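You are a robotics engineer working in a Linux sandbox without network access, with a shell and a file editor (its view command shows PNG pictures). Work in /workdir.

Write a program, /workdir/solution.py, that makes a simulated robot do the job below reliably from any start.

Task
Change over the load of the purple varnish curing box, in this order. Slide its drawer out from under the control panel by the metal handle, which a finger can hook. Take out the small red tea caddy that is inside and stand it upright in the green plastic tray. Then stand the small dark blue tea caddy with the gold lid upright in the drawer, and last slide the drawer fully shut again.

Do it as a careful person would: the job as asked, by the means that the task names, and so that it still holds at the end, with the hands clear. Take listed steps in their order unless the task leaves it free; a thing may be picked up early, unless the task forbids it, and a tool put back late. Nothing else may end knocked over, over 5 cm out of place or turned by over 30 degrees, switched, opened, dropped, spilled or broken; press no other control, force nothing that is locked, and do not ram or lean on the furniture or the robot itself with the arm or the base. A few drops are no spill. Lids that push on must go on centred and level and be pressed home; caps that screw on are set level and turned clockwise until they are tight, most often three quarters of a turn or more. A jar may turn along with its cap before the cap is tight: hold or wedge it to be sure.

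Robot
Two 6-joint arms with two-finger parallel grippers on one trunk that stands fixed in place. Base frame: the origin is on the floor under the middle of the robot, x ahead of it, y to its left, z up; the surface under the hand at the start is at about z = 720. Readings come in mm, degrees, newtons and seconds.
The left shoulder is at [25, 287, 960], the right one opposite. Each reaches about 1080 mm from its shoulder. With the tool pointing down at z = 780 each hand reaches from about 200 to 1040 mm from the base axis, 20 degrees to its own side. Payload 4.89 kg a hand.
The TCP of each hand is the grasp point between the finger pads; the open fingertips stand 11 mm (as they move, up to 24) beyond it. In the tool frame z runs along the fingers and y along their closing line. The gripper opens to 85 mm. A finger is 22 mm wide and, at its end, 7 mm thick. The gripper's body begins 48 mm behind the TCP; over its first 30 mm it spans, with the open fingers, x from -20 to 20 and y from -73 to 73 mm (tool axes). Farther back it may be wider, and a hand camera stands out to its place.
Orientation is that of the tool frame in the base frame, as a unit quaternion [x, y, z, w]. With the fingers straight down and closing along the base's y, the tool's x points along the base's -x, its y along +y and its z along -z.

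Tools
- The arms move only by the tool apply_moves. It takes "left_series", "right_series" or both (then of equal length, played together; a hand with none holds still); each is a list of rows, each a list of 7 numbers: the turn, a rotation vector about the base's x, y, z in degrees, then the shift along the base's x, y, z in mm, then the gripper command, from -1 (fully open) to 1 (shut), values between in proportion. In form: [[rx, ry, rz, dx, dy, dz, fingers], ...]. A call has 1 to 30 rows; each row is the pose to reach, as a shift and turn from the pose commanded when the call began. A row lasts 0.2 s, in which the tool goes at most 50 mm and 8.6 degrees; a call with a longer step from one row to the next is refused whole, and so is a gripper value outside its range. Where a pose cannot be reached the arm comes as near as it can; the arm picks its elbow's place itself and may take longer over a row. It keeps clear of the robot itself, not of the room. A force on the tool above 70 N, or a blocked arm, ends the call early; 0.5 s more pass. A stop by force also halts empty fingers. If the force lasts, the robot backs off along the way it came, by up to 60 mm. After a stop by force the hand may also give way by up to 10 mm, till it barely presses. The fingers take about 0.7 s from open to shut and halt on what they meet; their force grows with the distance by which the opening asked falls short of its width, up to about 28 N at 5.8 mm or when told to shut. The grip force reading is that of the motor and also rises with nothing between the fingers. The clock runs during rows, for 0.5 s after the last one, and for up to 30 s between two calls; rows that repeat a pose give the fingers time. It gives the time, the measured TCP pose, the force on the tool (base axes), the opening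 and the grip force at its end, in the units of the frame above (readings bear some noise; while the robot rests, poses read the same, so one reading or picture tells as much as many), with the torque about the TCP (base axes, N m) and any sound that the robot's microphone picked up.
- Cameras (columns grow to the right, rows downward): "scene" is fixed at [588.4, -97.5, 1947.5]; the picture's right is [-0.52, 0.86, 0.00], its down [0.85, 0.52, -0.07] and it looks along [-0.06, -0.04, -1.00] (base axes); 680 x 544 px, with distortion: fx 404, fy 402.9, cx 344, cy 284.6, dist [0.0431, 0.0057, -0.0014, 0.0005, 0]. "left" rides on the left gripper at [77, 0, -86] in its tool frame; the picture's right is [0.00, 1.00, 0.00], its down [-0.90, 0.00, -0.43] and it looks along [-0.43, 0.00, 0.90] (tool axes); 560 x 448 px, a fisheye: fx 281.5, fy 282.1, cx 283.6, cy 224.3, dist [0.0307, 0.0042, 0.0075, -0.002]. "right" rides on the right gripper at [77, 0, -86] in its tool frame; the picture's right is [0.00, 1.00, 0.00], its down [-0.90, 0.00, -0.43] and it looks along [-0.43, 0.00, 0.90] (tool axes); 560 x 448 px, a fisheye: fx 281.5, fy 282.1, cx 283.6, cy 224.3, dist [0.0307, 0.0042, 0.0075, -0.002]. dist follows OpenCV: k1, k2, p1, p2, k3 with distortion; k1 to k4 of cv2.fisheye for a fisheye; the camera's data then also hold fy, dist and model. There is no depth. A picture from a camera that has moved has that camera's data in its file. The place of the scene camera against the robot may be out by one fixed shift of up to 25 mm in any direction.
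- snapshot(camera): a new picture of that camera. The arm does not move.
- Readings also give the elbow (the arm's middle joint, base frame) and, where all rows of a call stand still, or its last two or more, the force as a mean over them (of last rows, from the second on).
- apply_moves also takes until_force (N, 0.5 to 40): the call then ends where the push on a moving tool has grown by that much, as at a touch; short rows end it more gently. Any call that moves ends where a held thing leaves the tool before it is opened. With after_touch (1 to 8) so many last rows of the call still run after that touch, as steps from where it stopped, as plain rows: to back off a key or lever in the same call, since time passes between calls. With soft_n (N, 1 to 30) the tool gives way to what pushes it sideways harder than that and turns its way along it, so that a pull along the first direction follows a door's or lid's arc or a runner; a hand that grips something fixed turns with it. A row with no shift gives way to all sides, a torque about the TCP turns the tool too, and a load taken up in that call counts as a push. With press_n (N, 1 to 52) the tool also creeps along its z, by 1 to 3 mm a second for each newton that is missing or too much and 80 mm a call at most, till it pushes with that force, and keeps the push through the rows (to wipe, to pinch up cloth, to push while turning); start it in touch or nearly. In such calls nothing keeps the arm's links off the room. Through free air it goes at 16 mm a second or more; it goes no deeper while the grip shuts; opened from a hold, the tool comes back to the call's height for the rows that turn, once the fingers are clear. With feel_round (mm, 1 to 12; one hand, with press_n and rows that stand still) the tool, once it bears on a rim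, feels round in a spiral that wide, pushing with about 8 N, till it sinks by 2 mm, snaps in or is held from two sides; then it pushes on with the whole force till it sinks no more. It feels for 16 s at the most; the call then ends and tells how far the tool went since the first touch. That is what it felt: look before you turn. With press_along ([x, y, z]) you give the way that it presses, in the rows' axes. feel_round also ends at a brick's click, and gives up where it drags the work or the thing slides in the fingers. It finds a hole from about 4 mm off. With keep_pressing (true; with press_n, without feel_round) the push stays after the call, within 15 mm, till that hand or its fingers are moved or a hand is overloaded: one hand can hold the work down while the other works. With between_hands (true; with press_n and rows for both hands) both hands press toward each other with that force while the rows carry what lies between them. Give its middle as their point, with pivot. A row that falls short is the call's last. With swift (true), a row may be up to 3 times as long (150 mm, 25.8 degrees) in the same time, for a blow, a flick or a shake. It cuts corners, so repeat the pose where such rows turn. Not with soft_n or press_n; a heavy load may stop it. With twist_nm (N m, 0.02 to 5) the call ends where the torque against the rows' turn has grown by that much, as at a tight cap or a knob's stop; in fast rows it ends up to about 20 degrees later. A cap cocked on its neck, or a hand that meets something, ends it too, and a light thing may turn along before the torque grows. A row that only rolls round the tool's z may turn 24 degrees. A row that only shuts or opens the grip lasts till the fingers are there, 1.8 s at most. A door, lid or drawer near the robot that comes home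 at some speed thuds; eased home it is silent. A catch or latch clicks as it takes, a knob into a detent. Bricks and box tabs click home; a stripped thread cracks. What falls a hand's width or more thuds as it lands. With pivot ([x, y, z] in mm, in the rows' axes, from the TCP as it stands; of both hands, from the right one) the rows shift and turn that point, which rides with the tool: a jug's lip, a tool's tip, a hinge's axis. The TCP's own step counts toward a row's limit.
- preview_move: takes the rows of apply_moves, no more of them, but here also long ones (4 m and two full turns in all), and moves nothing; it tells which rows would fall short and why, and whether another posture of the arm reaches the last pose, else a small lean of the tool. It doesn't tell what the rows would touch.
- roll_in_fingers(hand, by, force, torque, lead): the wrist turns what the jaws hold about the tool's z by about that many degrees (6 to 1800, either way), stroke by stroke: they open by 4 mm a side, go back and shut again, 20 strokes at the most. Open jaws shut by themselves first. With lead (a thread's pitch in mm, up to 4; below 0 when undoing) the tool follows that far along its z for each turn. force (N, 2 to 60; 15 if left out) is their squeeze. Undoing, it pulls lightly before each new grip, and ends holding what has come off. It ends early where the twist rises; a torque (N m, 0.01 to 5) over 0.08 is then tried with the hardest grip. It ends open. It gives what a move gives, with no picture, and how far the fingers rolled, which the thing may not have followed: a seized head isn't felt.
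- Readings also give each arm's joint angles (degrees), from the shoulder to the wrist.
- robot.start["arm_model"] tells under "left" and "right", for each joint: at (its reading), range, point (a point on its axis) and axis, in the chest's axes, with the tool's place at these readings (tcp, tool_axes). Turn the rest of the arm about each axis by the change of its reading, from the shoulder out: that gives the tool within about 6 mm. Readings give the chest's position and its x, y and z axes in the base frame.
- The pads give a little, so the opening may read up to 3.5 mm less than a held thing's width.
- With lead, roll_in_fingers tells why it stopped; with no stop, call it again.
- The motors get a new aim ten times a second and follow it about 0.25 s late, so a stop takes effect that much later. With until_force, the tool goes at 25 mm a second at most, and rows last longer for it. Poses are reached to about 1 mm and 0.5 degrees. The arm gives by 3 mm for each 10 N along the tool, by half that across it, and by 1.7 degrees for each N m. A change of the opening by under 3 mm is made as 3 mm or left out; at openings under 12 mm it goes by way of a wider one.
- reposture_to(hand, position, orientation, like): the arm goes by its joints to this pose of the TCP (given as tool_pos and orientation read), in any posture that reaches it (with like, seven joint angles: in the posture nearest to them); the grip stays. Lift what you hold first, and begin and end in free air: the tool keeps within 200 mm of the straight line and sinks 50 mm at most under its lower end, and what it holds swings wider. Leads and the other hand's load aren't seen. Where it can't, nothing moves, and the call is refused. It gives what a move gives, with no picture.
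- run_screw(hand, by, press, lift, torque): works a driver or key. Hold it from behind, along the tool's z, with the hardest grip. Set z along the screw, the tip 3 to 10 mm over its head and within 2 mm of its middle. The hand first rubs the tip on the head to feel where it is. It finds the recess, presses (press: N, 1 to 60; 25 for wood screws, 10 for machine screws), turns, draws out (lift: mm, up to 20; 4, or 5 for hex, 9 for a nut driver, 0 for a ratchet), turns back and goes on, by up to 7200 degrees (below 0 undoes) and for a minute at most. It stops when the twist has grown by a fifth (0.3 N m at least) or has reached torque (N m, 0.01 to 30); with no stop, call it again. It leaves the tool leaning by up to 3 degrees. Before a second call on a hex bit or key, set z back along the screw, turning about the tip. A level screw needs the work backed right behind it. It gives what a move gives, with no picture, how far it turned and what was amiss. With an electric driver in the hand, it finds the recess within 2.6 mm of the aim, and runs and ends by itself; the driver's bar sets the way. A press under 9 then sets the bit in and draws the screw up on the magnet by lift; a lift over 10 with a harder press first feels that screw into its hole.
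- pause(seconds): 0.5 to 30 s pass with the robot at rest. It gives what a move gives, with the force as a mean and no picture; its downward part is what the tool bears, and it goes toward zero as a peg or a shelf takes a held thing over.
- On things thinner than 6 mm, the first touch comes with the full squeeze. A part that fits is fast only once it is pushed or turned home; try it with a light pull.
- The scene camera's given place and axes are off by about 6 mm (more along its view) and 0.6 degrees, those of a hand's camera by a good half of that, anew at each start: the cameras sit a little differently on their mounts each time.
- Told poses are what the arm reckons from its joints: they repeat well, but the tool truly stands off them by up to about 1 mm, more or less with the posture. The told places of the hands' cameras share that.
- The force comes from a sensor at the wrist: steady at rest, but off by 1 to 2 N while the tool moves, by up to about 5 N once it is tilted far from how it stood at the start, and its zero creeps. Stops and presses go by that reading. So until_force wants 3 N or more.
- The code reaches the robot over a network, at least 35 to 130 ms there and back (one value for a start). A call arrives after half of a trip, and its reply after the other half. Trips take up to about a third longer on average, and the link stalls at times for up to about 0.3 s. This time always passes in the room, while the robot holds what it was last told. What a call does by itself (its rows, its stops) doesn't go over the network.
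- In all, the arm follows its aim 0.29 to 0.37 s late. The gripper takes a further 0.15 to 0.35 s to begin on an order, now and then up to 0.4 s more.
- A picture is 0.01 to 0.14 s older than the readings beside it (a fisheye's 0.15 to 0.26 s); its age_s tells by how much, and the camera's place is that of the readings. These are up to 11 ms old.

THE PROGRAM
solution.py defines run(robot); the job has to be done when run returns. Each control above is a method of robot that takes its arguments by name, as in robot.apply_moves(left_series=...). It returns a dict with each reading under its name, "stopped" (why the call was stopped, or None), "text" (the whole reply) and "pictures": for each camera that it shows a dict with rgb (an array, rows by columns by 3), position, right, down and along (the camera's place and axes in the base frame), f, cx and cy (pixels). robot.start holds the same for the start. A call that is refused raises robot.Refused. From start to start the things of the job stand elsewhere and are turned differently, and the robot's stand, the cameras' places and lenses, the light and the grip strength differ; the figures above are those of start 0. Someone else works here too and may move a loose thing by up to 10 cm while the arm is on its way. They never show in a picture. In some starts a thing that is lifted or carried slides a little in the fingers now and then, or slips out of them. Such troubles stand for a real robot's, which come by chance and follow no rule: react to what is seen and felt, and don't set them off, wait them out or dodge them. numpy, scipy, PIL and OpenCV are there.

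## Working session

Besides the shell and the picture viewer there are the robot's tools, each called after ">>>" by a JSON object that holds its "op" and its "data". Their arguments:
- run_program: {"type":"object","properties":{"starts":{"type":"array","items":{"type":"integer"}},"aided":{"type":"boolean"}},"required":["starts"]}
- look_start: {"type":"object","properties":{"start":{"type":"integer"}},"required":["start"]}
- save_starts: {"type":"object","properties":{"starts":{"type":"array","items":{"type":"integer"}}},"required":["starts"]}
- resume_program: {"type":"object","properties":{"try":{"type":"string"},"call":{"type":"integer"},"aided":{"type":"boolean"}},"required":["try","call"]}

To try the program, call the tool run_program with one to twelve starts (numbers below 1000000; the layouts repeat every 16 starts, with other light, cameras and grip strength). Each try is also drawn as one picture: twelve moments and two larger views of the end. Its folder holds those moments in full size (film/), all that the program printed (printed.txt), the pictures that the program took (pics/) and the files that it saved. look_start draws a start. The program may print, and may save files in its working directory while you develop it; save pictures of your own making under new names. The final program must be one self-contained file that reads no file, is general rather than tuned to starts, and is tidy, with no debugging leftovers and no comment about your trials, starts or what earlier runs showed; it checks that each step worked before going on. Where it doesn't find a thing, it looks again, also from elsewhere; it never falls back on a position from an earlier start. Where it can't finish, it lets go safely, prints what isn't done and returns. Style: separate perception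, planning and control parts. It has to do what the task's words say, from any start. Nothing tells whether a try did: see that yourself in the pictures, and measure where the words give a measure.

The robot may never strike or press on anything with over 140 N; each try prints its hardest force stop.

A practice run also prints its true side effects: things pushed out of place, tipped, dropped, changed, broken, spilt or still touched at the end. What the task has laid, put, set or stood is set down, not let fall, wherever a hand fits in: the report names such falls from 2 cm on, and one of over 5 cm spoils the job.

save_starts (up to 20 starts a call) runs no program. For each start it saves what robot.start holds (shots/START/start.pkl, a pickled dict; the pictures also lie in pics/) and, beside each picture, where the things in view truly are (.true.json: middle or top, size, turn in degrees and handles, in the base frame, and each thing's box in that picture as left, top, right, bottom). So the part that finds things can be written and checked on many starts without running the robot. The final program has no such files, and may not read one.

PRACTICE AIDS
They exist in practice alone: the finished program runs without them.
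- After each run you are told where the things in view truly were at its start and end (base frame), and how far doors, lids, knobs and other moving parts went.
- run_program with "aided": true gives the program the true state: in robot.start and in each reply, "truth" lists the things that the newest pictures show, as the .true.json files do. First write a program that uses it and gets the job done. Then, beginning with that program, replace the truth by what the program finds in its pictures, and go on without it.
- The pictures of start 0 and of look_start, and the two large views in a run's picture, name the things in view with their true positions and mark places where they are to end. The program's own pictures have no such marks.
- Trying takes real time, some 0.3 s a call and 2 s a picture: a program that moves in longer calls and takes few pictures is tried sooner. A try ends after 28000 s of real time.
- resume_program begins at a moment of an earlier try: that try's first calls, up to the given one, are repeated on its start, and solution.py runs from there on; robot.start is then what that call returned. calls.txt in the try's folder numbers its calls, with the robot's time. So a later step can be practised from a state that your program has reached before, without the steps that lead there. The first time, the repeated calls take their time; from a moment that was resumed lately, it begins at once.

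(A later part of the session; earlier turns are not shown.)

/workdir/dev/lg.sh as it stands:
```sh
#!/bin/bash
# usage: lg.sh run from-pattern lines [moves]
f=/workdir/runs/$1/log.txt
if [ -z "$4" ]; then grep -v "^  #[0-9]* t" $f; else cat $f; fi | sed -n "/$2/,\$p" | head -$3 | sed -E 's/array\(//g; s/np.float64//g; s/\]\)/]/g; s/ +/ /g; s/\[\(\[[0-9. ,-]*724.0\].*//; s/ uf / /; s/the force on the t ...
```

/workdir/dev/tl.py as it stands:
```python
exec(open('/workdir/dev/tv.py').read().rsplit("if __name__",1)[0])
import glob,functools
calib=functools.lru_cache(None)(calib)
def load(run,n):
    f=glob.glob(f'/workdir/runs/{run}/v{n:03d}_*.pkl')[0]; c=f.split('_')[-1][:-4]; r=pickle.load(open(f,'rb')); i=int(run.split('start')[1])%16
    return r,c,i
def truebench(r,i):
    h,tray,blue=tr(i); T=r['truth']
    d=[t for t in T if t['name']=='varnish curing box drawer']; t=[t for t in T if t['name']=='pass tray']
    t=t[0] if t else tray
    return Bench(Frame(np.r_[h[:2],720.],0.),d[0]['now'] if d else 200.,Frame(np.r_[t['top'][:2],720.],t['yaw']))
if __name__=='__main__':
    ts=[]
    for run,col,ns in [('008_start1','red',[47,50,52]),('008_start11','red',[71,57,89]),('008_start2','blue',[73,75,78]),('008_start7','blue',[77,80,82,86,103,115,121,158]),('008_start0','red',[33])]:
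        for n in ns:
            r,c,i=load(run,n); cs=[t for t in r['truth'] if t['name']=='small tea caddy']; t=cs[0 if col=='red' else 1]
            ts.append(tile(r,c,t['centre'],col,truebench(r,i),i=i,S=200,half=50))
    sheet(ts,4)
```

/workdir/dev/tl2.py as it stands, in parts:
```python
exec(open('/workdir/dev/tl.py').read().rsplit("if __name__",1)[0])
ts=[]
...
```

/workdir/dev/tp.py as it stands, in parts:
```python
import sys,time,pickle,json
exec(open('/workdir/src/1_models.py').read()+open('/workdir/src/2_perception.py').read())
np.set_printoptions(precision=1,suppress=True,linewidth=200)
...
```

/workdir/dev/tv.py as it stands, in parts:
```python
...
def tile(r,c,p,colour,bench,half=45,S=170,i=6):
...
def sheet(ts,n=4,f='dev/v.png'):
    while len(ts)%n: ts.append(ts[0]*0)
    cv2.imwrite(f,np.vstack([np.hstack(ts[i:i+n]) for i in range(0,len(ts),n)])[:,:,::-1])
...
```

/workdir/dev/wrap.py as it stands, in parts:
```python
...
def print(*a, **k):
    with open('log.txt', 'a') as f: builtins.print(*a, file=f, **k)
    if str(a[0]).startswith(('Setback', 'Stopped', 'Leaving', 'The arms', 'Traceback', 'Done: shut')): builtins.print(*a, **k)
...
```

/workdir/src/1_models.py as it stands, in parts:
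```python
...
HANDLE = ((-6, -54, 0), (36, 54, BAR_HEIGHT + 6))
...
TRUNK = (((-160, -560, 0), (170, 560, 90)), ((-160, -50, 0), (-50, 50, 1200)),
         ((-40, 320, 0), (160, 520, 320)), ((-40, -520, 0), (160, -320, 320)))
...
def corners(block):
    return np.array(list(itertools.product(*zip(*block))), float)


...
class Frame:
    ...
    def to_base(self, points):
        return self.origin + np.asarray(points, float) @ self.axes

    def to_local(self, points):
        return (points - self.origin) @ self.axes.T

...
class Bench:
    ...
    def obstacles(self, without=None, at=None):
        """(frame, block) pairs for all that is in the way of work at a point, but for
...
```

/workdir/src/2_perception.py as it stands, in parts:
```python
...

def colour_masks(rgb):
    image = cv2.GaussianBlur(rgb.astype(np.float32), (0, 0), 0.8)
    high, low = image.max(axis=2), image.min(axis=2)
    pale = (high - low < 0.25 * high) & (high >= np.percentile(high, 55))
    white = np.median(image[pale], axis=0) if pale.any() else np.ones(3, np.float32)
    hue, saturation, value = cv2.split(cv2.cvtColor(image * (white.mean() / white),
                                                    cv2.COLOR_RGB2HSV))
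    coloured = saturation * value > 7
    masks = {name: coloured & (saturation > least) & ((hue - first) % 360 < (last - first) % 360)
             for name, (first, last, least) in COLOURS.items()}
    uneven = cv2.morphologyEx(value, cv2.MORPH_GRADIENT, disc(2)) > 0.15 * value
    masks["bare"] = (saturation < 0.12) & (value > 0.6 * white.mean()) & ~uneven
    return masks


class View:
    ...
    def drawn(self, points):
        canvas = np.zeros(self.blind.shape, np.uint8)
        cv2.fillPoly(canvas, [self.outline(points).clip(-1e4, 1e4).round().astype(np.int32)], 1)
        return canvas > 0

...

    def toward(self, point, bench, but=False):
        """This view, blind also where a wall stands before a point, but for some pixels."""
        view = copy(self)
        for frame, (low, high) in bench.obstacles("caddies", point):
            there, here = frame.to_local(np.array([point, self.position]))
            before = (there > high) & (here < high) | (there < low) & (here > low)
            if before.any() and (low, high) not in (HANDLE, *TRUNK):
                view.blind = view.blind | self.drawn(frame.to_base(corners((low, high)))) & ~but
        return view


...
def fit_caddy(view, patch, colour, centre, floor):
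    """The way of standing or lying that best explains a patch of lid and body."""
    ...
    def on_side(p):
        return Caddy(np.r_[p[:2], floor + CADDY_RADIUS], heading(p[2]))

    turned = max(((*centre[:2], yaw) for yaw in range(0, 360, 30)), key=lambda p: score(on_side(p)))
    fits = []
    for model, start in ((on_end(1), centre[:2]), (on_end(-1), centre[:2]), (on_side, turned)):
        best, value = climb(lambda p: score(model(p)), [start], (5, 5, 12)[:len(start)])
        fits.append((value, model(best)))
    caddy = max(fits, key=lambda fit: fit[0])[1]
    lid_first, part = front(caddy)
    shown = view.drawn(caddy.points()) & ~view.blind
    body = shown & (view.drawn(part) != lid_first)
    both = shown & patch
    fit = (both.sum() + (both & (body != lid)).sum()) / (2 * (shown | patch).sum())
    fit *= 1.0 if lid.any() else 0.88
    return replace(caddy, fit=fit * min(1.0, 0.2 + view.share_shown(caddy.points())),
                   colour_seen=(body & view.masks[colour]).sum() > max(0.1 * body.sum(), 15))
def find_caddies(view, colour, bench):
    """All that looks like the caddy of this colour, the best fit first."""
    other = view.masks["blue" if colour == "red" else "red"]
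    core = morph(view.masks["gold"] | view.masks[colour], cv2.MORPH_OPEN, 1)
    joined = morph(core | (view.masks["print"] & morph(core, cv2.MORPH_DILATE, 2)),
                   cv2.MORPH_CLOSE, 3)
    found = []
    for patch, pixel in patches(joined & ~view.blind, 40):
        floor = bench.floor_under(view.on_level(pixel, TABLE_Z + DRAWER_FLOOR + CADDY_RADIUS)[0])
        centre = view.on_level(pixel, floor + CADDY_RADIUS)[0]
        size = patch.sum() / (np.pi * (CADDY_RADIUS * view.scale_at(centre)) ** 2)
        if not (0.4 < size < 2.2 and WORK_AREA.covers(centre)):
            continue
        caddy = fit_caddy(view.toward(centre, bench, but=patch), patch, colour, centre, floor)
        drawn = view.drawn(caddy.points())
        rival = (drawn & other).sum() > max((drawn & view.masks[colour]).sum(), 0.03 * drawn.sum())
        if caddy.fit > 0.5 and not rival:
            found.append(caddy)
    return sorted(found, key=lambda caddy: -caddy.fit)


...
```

View /workdir/dev/v.png

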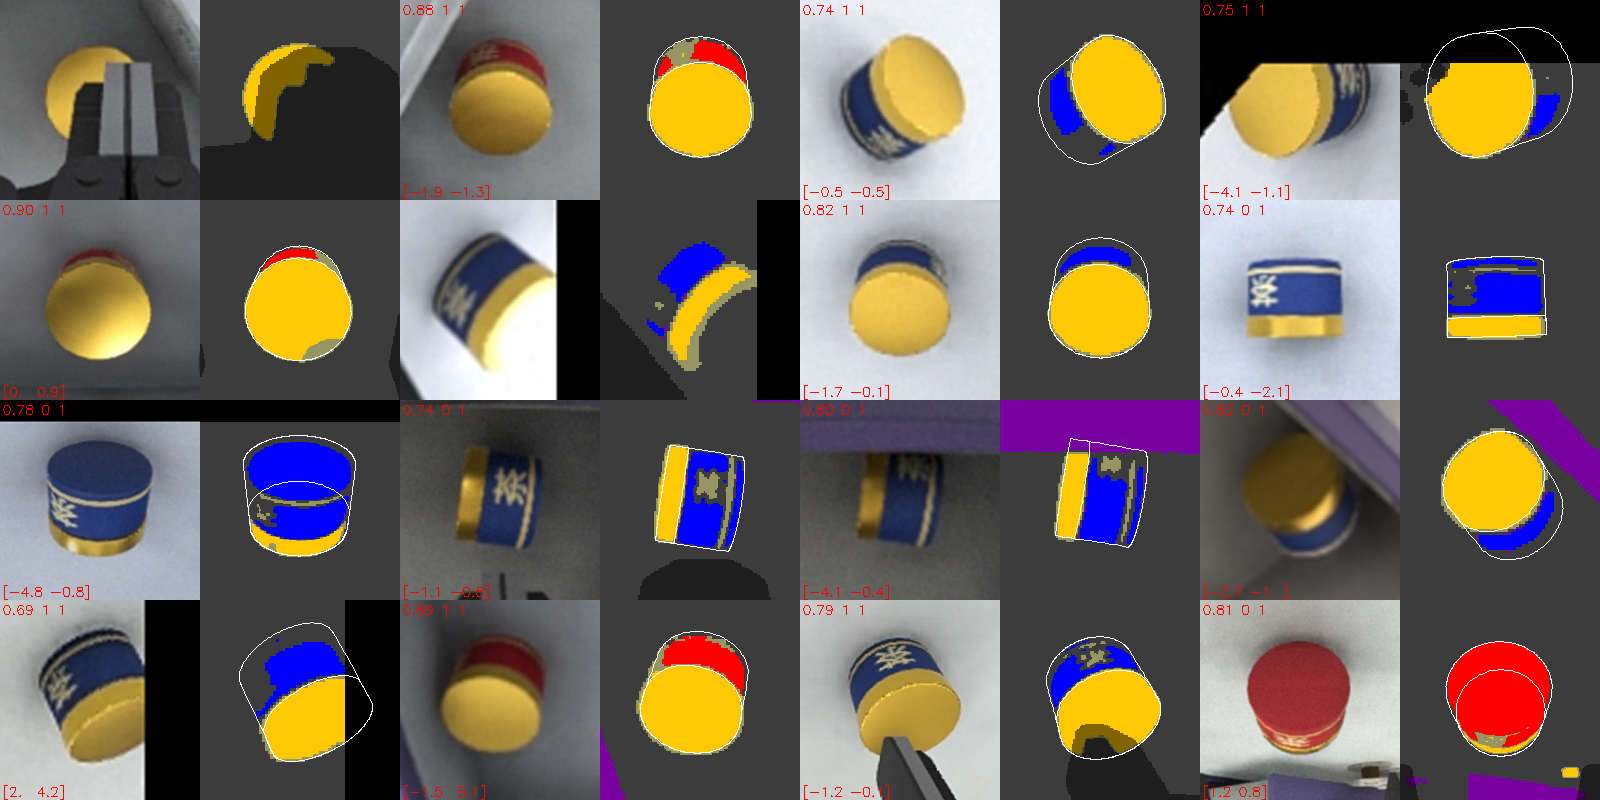

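```bash
cd /workdir && python3 - <<'E'
p='src/2_perception.py'; s=open(p).read()
s=s.replace('''def colour_masks(rgb):''','''def hull(mask):
    ring = cv2.convexHull(cv2.findNonZero(mask.astype(np.uint8)))
    return cv2.fillConvexPoly(np.zeros(mask.shape, np.uint8), ring, 1) > 0


def colour_masks(rgb):''')
s=s.replace('''    return masks
''','''    masks["glare"] = (high > 248) & ~masks["gold"]
    return masks
''')
s=s.replace('''    def toward(self, point, bench, but=False):
        """This view, blind also where a wall stands before a point, but for some pixels."""
        view = copy(self)
        for frame, (low, high) in bench.obstacles("caddies", point):
            there, here = frame.to_local(np.array([point, self.position]))
            before = (there > high) & (here < high) | (there < low) & (here > low)
            if before.any() and (low, high) not in (HANDLE, *TRUNK):
                view.blind = view.blind | self.drawn(frame.to_base(corners((low, high)))) & ~but
        return view
''','''    def toward(self, point, bench, spared):
        """This view, blind also in glare and where a wall stands before a point, but
        for some spared pixels."""
        hidden = self.masks["glare"].copy()
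        for frame, block in bench.obstacles("caddies", point):
            (low, high), (there, here) = block, frame.to_local(np.array([point, self.position]))
            before = (there > high) & (here < high) | (there < low) & (here > low)
            if before.any() and block not in (HANDLE, *TRUNK):
                hidden |= self.drawn(frame.to_base(corners(block)))
        view = copy(self)
        view.blind = self.blind | hidden & ~spared
        return view
''')
s=s.replace('''        caddy = fit_caddy(view.toward(centre, bench, but=patch), patch, colour, centre, floor)
''','''        clear = view.toward(centre, bench, spared=patch)
        caddy = fit_caddy(clear, hull(patch) & ~clear.blind, colour, centre, floor)
''')
open(p,'w').write(s)
E
time python3 dev/te.py '00[678]*'
```

```text
0 137 fit pct [69.8 78.6 85.5 89.2] err [ 1.9  6.  22. ] pose ok 0.9635036496350365
90 68 fit pct [79.5 79.8 86.3 87.6] err [2.2 5.  5.2] pose ok 1.0
180 10 fit pct [78.3 79.4 83.1 88.2] err [1.6 4.5 4.7] pose ok 1.0
('007_start0', 42, 'left', 0) [100.  404.5  75.8   2.9   1. ]
('007_start3', 27, 'left', 0) [100.  322.9  89.7   5.3   1. ]
('007_start3', 32, 'right', 0) [ 88.7 407.4  79.9   2.9   1. ]
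('008_start0', 33, 'right', 0) [100.  406.8  78.7   0.7   1. ]
('008_start0', 37, 'right', 0) [ 85.8 375.9  78.9   4.2   1. ]
('008_start0', 40, 'right', 0) [100.  406.8  82.5  21.6   0. ]
('008_start0', 44, 'right', 0) [ 85.3 375.6  79.2   3.8   1. ]
('008_start0', 47, 'right', 0) [100.  406.8  82.8  20.4   0. ]
('008_start0', 51, 'right', 0) [ 84.1 375.8  72.1   6.4   1. ]
('008_start0', 54, 'right', 0) [100.  406.2  78.9   0.7   1. ]
('008_start0', 58, 'right', 0) [ 85.3 375.2  69.8   6.5   1. ]
('008_start0', 61, 'right', 0) [100.  406.9  81.7  20.3   0. ]
('008_start0', 65, 'right', 0) [ 86.5 375.8  79.5   4.1   1. ]
('008_start0', 68, 'right', 0) [100.  406.3  79.6   1.3   1. ]
('008_start0', 72, 'right', 0) [ 88.1 376.4  78.6   5.2   1. ]
('008_start0', 75, 'right', 0) [100.  406.8  79.7   1.4   1. ]
('008_start0', 79, 'right', 0) [ 81.3 375.7  71.3   5.9   1. ]
('008_start0', 82, 'right', 0) [100.  407.2  81.   22.    0. ]
('008_start0', 86, 'right', 0) [ 79.9 374.8  73.5   4.9   1. ]
('008_start0', 89, 'right', 0) [100.  406.5  79.1   1.2   1. ]
('008_start0', 93, 'right', 0) [ 81.7 375.   73.6   5.4   1. ]
('008_start0', 96, 'right', 0) [100.  407.   81.5  21.4   0. ]
('008_start0', 100, 'right', 0) [ 85.3 375.4  79.    4.1   1. ]
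('008_start1', 52, 'left', 180) [100.  301.4  78.3   4.7   1. ]
('008_start11', 50, 'left', 0) [ 96.3 403.5  72.6   4.5   1. ]
('008_start2', 85, 'right', 90) [100.  137.1  79.9   1.7   1. ]
('008_start2', 89, 'right', 90) [100.  202.9  86.7   5.2   1. ]
('008_start2', 92, 'right', 90) [100.  137.2  79.8   1.9   1. ]
('008_start2', 99, 'right', 90) [100.  137.6  79.5   1.8   1. ]
('008_start2', 103, 'right', 90) [100.  203.5  86.3   5.    1. ]
('008_start2', 106, 'right', 90) [100.  137.4  80.    1.7   1. ]
('008_start2', 113, 'right', 90) [100.  136.9  79.5   2.    1. ]
('008_start2', 124, 'right', 90) [100.  203.8  86.    5.1   1. ]
('008_start2', 127, 'right', 90) [100.  137.2  79.9   1.6   1. ]
('008_start2', 134, 'right', 90) [100.  137.3  79.7   2.4   1. ]
('008_start3', 44, 'left', 0) [ 69.7 408.3  62.6   2.    1. ]
far
[70.4 70.4 70.6 70.7 71.4 71.4 71.7 72.4 72.8 73.6 74.1 75.3 75.3 75.3 75.8 77.3 77.3 77.6 80.3 81.1 82.3 82.5 82.5 82.7 83.  83.  83.  83.1 83.5 84.2 84.6 84.8 84.9 85.  85.1 87.3 88.9 90.3]
('007_start14', 68, 'left', array([1029.5,  254. ,  738. ]), np.float64(1.0)) 428 0.72 False
('007_start14', 68, 'left', array([1029.5,  254. ,  738. ]), np.float64(1.0)) 428 0.72 False
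('008_start1', 64, 'right', array([1057.,  404.,  744.]), np.float64(0.0)) 1005 0.77 True
('008_start1', 81, 'right', array([992.3, 713.6, 744. ]), np.float64(0.0)) 1028 0.69 True
('008_start11', 94, 'right', array([523.1, 739.7, 744. ]), np.float64(0.0)) 964 0.71 True
('008_start11', 130, 'right', array([521.6, 741.6, 744. ]), np.float64(0.0)) 964 0.72 True
('008_start11', 148, 'right', array([524.2, 739. , 744. ]), np.float64(0.0)) 961 0.72 True
('008_start11', 166, 'right', array([523.2, 744. , 744. ]), np.float64(0.0)) 967 0.71 True
('008_start11', 184, 'right', array([524.9, 730.8, 744. ]), np.float64(0.0)) 953 0.69 True
('008_start11', 202, 'right', array([522.8, 721.8, 744. ]), np.float64(0.0)) 945 0.71 True
('008_start7', 82, 'right', array([911.2, 668.7, 744. ]), np.float64(0.0)) 955 0.7 True
('008_start7', 86, 'right', array([895. , 658.3, 744. ]), np.float64(0.0)) 662 0.74 True
('008_start7', 95, 'right', array([883.6, 656. , 744. ]), np.float64(0.0)) 659 0.71 True
real	2m23.455s
user	4m27.537s
sys	0m3.734s
```

```bash
cd /workdir && cat > dev/t10.py <<'E'
src=open('/workdir/dev/tl.py').read().rsplit("if __name__",1)[0]
exec(src)
code=open('/workdir/src/2_perception.py').read().replace("    caddy = max(fits","    print('      ',[round(f[0]) for f in fits],patch.sum())\n    caddy = max(fits")
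exec(code)
ts=[]
for a in sys.argv[1:]:
    print(a)
    run,n,col,k=a.split(':'); r,c,i=load(run,int(n)); cs=[t for t in r['truth'] if t['name']=='small tea caddy']
    ts.append(tile(r,c,cs[int(k)]['centre'],col,truebench(r,i),i=i,S=200,half=50))
sheet(ts,4)
E
python3 dev/t10.py 008_start0:33:blue:1 008_start0:40:blue:1 008_start0:47:blue:1 008_start3:44:blue:1 008_start2:73:blue:1 008_start2:75:blue:1 008_start2:85:blue:1 008_start7:82:blue:1 008_start7:84:blue:1 008_start1:52:red:0 008_start11:57:red:0 008_start11:71:red:0
```

```text
008_start0:33:blue:1
       [952, -639, 658] 1231
008_start0:40:blue:1
       [949, -640, 740] 1228
008_start0:47:blue:1
       [951, -632, 750] 1224
008_start3:44:blue:1
       [5343, 0, 1851] 6228
       [431, 0, 240] 831
008_start2:73:blue:1
       [-1201, 929, 1900] 2071
       [-88, -202, -126] 974
       [96, 28, 61] 538
       [-216, -19, 15] 463
008_start2:75:blue:1
       [-599, 3659, 4451] 5122
008_start2:85:blue:1
       [666, 6756, 8975] 9653
008_start7:82:blue:1
       [671, 3, 1015] 1237
008_start7:84:blue:1
       [399, -36, 1491] 1838
       [1, 21, 32] 217
008_start1:52:red:0
       [-888, 1886, 1561] 2211
       [90, 2, 104] 307
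008_start11:57:red:0
       [695, 6094, 8352] 8918
008_start11:71:red:0
       [-1964, 2167, 1034] 2365
```

View /workdir/dev/v.png

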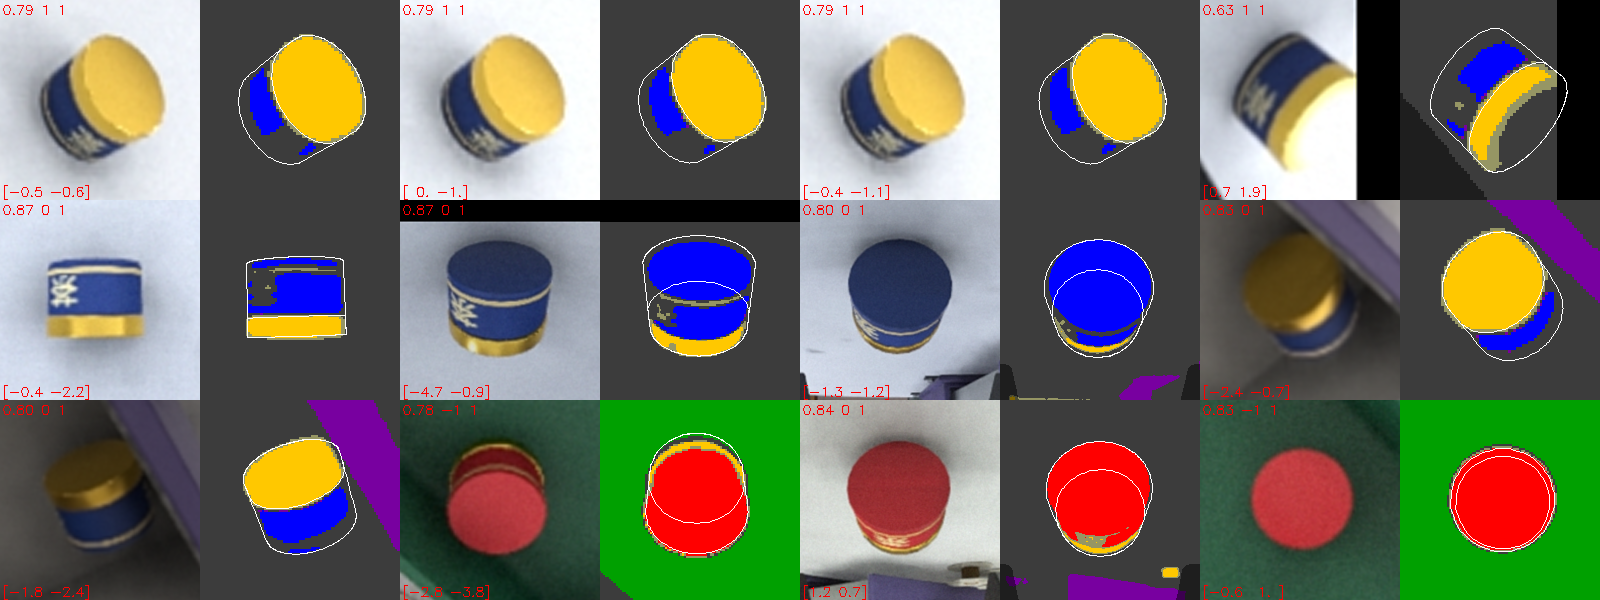

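```bash
cd /workdir && W=230 dev/lg.sh 008_start7 "#82 snap" 75 m | grep -v find_tray
```

```text
 #82 snap right [([309.0, -63.0, 742.0], 0), ([777.0, 93.0, 776.0], 90)] 
 find_caddies [([774.5, 92.5, 776. ], [-0.2, -1. , 0. ], 0.87, 1)]
 #83 t185.0 r n10 [ -0. 0.3 29.9 -44.3 209.7 -0.3 -1. ] -> [747.2 45.8 977.1 60.3 -0.1 19.5] F [0.9, 1.0, 0.3] gap 85.2 []
 #84 snap right [([309.0, -63.0, 742.0], 0), ([777.0, 93.0, 776.0], 90)] 
 find_caddies [([774.3, 90.9, 776. ], [-0.2, -1. , 0. ], 0.85, 1)]
 PLAN Drag(side='right', pick=[778.7, 95.8, 824.8, 15. , 0. , 4.5], shift=[ 34.7, -20. , 0. ], opening=0.0) room [22.3]
 #85 t190.6 r n14 [ -9.3 12.3 -45. 31.5 50. -77.1 1. ] -> [778.6 95.2 899.6 14.7 0.2 4.9] F [0.4, 0.5, 0.6] gap 0.0 []
 #86 snap right [([309.0, -63.0, 742.0], 0), ([777.0, 93.0, 776.0], 90)] 
 find_caddies [([778.8, 92.5, 776. ], [-0.2, -1. , 0. ], 0.8, 1)]
 PLAN Drag(side='right', pick=[783.3, 97.4, 824.8, 15. , 0. , 4.5], shift=[ 34.7, -20. , 0. ], opening=0.0) room [26.4]
 #87 t193.8 r n3 [-0.3 0.3 0.3 4.7 2.2 0.4 1. ] -> [783.2 97.3 900. 15.2 -0.2 4.6] F [0.6, -0.1, 0.1] gap 0.0 []
 #88 t195.9 r n7 [ 0. 0. 0. 0.1 0.1 -30.2 1. ] uf6.0 -> [783.2 97.4 870.3 15.2 -0.2 4.6] F [0.9, 0.2, 0.0] gap 0.0 []
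 #89 t198.4 r n9 [ 0. 0. 0. 0.1 -0. -42.5 1. ] uf6.0 -> [783.3 97.6 828. 15.2 -0.2 4.6] F [0.3, 0.7, 1.2] gap 0.0 []
 #90 t204.2 r n25 [ 0. 0. 0. 34.7 -20. 0. 1. ] -> [818.1 77.4 806. 15.1 0.1 4.3] F [0.7, 0.7, 0.3] gap 0.0 []
 #91 t205.9 r n5 [ 0. 0. 0. 0. 0. 45. 1.] -> [818. 77.6 850.5 15.1 0.1 4.3] F [0.6, 0.1, 0.0] gap 0.0 []
 #92 t207.6 r n5 [ 0. 0. 0. 0. 0. 49.5 1. ] -> [818.4 77.8 900.4 15.1 0.1 4.3] F [0.8, -0.1, -0.1] gap 0.0 []
 #93 snap right [([309.0, -63.0, 742.0], 0), ([779.0, 86.0, 775.0], 90)] 
 find_caddies [([777.8, 86.3, 776. ], [-0.2, -1. , 0. ], 0.82, 1)]
 PLAN Drag(side='right', pick=[782.3, 91.2, 824.8, 15. , 0. , 4.5], shift=[ 34.7, -20. , 0. ], opening=0.0) room [25.5]
 #94 t211.3 r n5 [ -0.1 -0.2 -0. -36.1 13.4 -0.4 1. ] -> [781.7 91.1 899.9 15.1 -0.1 4.6] F [1.1, 0.0, -0.1] gap 0.0 []
 #95 snap right [([309.0, -63.0, 742.0], 0), ([779.0, 86.0, 775.0], 90)] 
 find_caddies [([778.5, 86.3, 776. ], [-0.2, -1. , 0. ], 0.81, 1)]
 PLAN Drag(side='right', pick=[782.9, 91.2, 824.8, 15. , 0. , 4.5], shift=[ 34.7, -20. , 0. ], opening=0.0) room [26.]
 #96 t214.8 r n3 [ 0.1 0.1 -0. 1.2 0.1 0.1 1. ] -> [783.6 91.5 900.3 15.1 -0.1 4.6] F [1.1, 0.2, 0.4] gap 0.0 []
 #97 t217.0 r n7 [ 0. 0. 0. -0.7 -0.3 -30.5 1. ] uf6.0 -> [782.2 91.5 869.5 15.1 -0.1 4.6] F [0.8, 0.2, 0.3] gap 0.0 []
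 #98 t219.5 r n9 [ 0. 0. 0. 0.7 -0.3 -41.7 1. ] uf6.0 -> [782.6 90.6 827.6 15.1 -0.1 4.6] F [0.8, 0.2, 0.3] gap 0.0 []
 #99 t225.3 r n25 [ 0. 0. 0. 34.7 -20. 0. 1. ] -> [818.4 70.5 822.3 15.1 -0. 4.7] F [1.3, 1.8, 4.2] gap 0.0 []
 #100 t227.5 r n7 [ 0. 0. 0. 0. 0. 77.7 1. ] -> [818.2 70.2 898.4 15.1 -0.1 4.6] F [1.0, 0.2, -0.5] gap 0.0 []
 #101 snap right [([309.0, -63.0, 742.0], 0), ([770.0, 75.0, 775.0], 90)] 
 find_caddies [([768.6, 75.8, 776. ], [-0.2, -1. , 0. ], 0.85, 1)]
 PLAN Drag(side='right', pick=[772.7, 75.8, 824.8, 0. , 0. , 4.5], shift=[40., 0., 0.], opening=0.0) room [21.6]
 #102 t231.2 r n5 [ 0.1 0.1 -15. -45.5 5.6 1.6 1. ] -> [772.7 76. 899.7 0. 0.2 4.2] F [1.1, 0.3, -0.2] gap 0.0 []
 #103 snap right [([309.0, -63.0, 742.0], 0), ([770.0, 75.0, 775.0], 90)] 
 find_caddies [([778.4, 73.4, 776. ], [-0.2, -1. , 0. ], 0.68, 1)]
Setback: the blue caddy does not show where it was.
 #104 t237.2 r n23 [ 12.2 -12.5 89.3 -4.1 -55.2 77.6 1. ] -> [768.3 20.9 977.3 90.1 -0.2 20. ] F [1.2, 1.6, 0.7] gap 0.0 []
 #105 t239.6 r n3 [ 0. 0. 0. 0. 0. 0. -1.] -> [768.4 20.9 977.4 90.1 -0.2 20. ] F [1.4, 1.8, 0.6] gap 84.8 []
 #106 snap right [([309.0, -63.0, 742.0], 0), ([770.0, 75.0, 775.0], 90)] 
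 find_caddies [([769.4, 72.2, 776. ], [-0.2, -1. , 0. ], 0.86, 1)]
 find_caddies [([769.4, 72.2, 776. ], [-0.2, -1. , 0. ], 0.86, 1)]
 PLAN Drag(side='right', pick=[771.5, 72.2, 825.4, 180. , 0. , -9. ], shift=[40., 0., 0.], opening=0.0) room [20.6]
 #107 t247.6 r n26 [-22.9 -22.6 87.7 3.1 51.3 -77.4 1. ] -> [771.2 71.7 899.8 179.6 0.2 -8.6] F [1.5, 0.2, 0.5] gap 0.0 []
 #108 snap right [([309.0, -63.0, 742.0], 0), ([770.0, 75.0, 775.0], 90)] 
 find_caddies [([771. , 75.9, 776. ], [-0.2, -1. , 0. ], 0.85, 1), ([451.6, 655.2, 744. ], [0.1, 1. , 0. ], 0.63, 1)]
 PLAN Drag(side='right', pick=[771.1, 75.9, 825.9, 180. , 0. , -13.5], shift=[40., 0., 0.], opening=0.0) room [18.9]
 #109 t251.5 r n4 [ 0.2 -4.9 0.4 -0.1 4.2 0.2 1. ] -> [ 771.5 76.4 899.7 -179.9 -0.2 -14. ] F [1.1, 0.6, 0.5] gap 0.0 []
 #110 t253.4 r n6 [ 0. 0. 0. -0.4 -0.5 -28.8 1. ] uf6.0 -> [ 771.3 76.1 871.2 -179.9 -0.2 -14. ] F [0.8, 0.5, 0.7] gap 0.0 []
 #111 t255.9 r n9 [ 0. 0. 0. -0.2 -0.2 -42.3 1. ] uf6.0 -> [ 771.2 75.9 828.9 -179.9 -0.2 -13.9] F [0.9, 0.2, 0.9] gap 0.0 []
 #112 t261.7 r n25 [ 0. 0. 0. 40. 0. 0. 1.] -> [ 810.9 75.5 815.2 -179.9 -0.2 -13.9] F [0.4, 0.7, 0.6] gap 0.0 []
 #113 t263.4 r n5 [ 0. 0. 0. 0. 0. 45. 1.] -> [ 810.9 75.1 860.5 -179.9 -0.2 -14. ] F [1.1, 0.5, -0.3] gap 0.0 []
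 #114 t265.1 r n5 [ 0. 0. 0. 0. 0. 39.5 1. ] -> [ 810.8 75.1 900. -179.9 -0.2 -13.9] F [0.8, 0.8, -0.1] gap 0.0 []
 #115 snap right [([309.0, -63.0, 742.0], 0), ([783.0, 75.0, 776.0], 90)] 
 find_caddies [([448.5, 660.9, 744. ], [0.1, 1. , 0. ], 0.58, 1)]
Setback: the blue caddy does not show where it was.
 #116 snap right [([309.0, -63.0, 742.0], 0), ([783.0, 75.0, 776.0], 90)] 
 find_caddies [([449. , 660.6, 744. ], [0.1, 1. , 0. ], 0.57, 1)]
 #117 t271.4 r n23 [ 5.4 5.6 -89.9 -215.4 -317.6 75. 1. ] -> [ 595.1 -242.1 975.3 90. -0.2 -6.8] F [0.7, -0.3, -0.2] gap 0.0 []
 #118 t276.8 r n23 [ 5.5 -5.2 -89.9 -215.1 -317.9 74.7 1. ] -> [ 380.1 -560. 1049.5 0.2 0.3 -0.1] F [1.0, 0.9, 0.3] gap 0.0 []
 #119 t282.4 l n24 [ 0.3 -19.9 0.3 375.8 -484.9 -72.7 -0.9] -> [755.7 74.8 977.4 0.3 0.3 19.8] F [0.0, 0.6, 1.2] gap 80.8 []
 #120 t283.9 l n3 [ 0. 0. 0. 0. 0. 0. -1.] -> [755.7 74.9 977.3 0.3 0.3 19.8] F [-0.1, 0.4, 1.1] gap 85.2 []
 #121 snap left [([309.0, -63.0, 742.0], 0), ([783.0, 75.0, 776.0], 90)] 
 find_caddies [([785.9, 73.4, 776. ], [-0.2, -1. , 0. ], 0.77, 1), ([1126.9, -262.4, 738. ], [0., 0., 1.], 0.57, 0)]
 find_caddies [([785.9, 73.4, 776. ], [-0.2, -1. , 0. ], 0.77, 1), ([1126.9, -262.4, 738. ], [0., 0., 1.], 0.57, 0)]
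 PLAN Drag(side='left', pick=[781.1, 74.7, 824. , 0. , 0. , 0. ], shift=[ 38.6, -10.3, 0. ], opening=0.0) room [29.5]
 #122 t289.6 l n7 [ -0.4 19.8 -0.2 25.4 -0.2 -77.3 1. ] -> [781.4 75.1 899.8 -0.1 0. 0.1] F [-0.5, 0.0, 0.6] gap 0.0 []
 #123 snap left [([309.0, -63.0, 742.0], 0), ([783.0, 75.0, 776.0], 90)] 
 find_caddies [([781. , 75.3, 776. ], [-0.2, -1. , 0. ], 0.84, 1)]
 PLAN Drag(side='left', pick=[776.2, 76.6, 824. , 0. , 0. , 0. ], shift=[ 38.6, -10.3, 0. ], opening=0.0) room [24.7]
 #124 t293.2 l n3 [-0. 0.1 0.1 -5.2 1.5 0.2 1. ] -> [775.6 76.4 900. -0.1 0.1 0.1] F [0.0, 0.7, 0.1] gap 0.0 []
 #125 t295.3 l n7 [ 0. 0. 0. 0.6 0.2 -31. 1. ] uf6.0 -> [776.2 76.7 869.3 -0.1 0.1 0.1] F [-0.3, 0.9, 0.5] gap 0.0 []
 #126 t297.8 l n9 [ 0. 0. 0. 0. -0.1 -42.3 1. ] uf6.0 -> [776.5 76.8 827.1 -0.1 0.1 0.1] F [-0.1, 0.6, 0.4] gap 0.0 []
 #127 t303.6 l n25 [ 0. 0. 0. 38.6 -10.3 0. 1. ] -> [815.8 66.6 821.8 -0.1 0.2 0.1] F [1.0, 1.0, 3.6] gap 0.0 []
 #128 t305.7 l n7 [ 0. 0. 0. 0. 0. 78.2 1. ] -> [814.9 66.3 898.2 -0.1 0.1 0.1] F [-0.1, 0.2, 0.4] gap 0.0 []
 #129 snap left [([309.0, -63.0, 742.0], 0), ([794.0, 69.0, 776.0], 90)] 
 find_caddies [([793. , 68.2, 776. ], [-0.2, -1. , 0. ], 0.83, 1)]
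```

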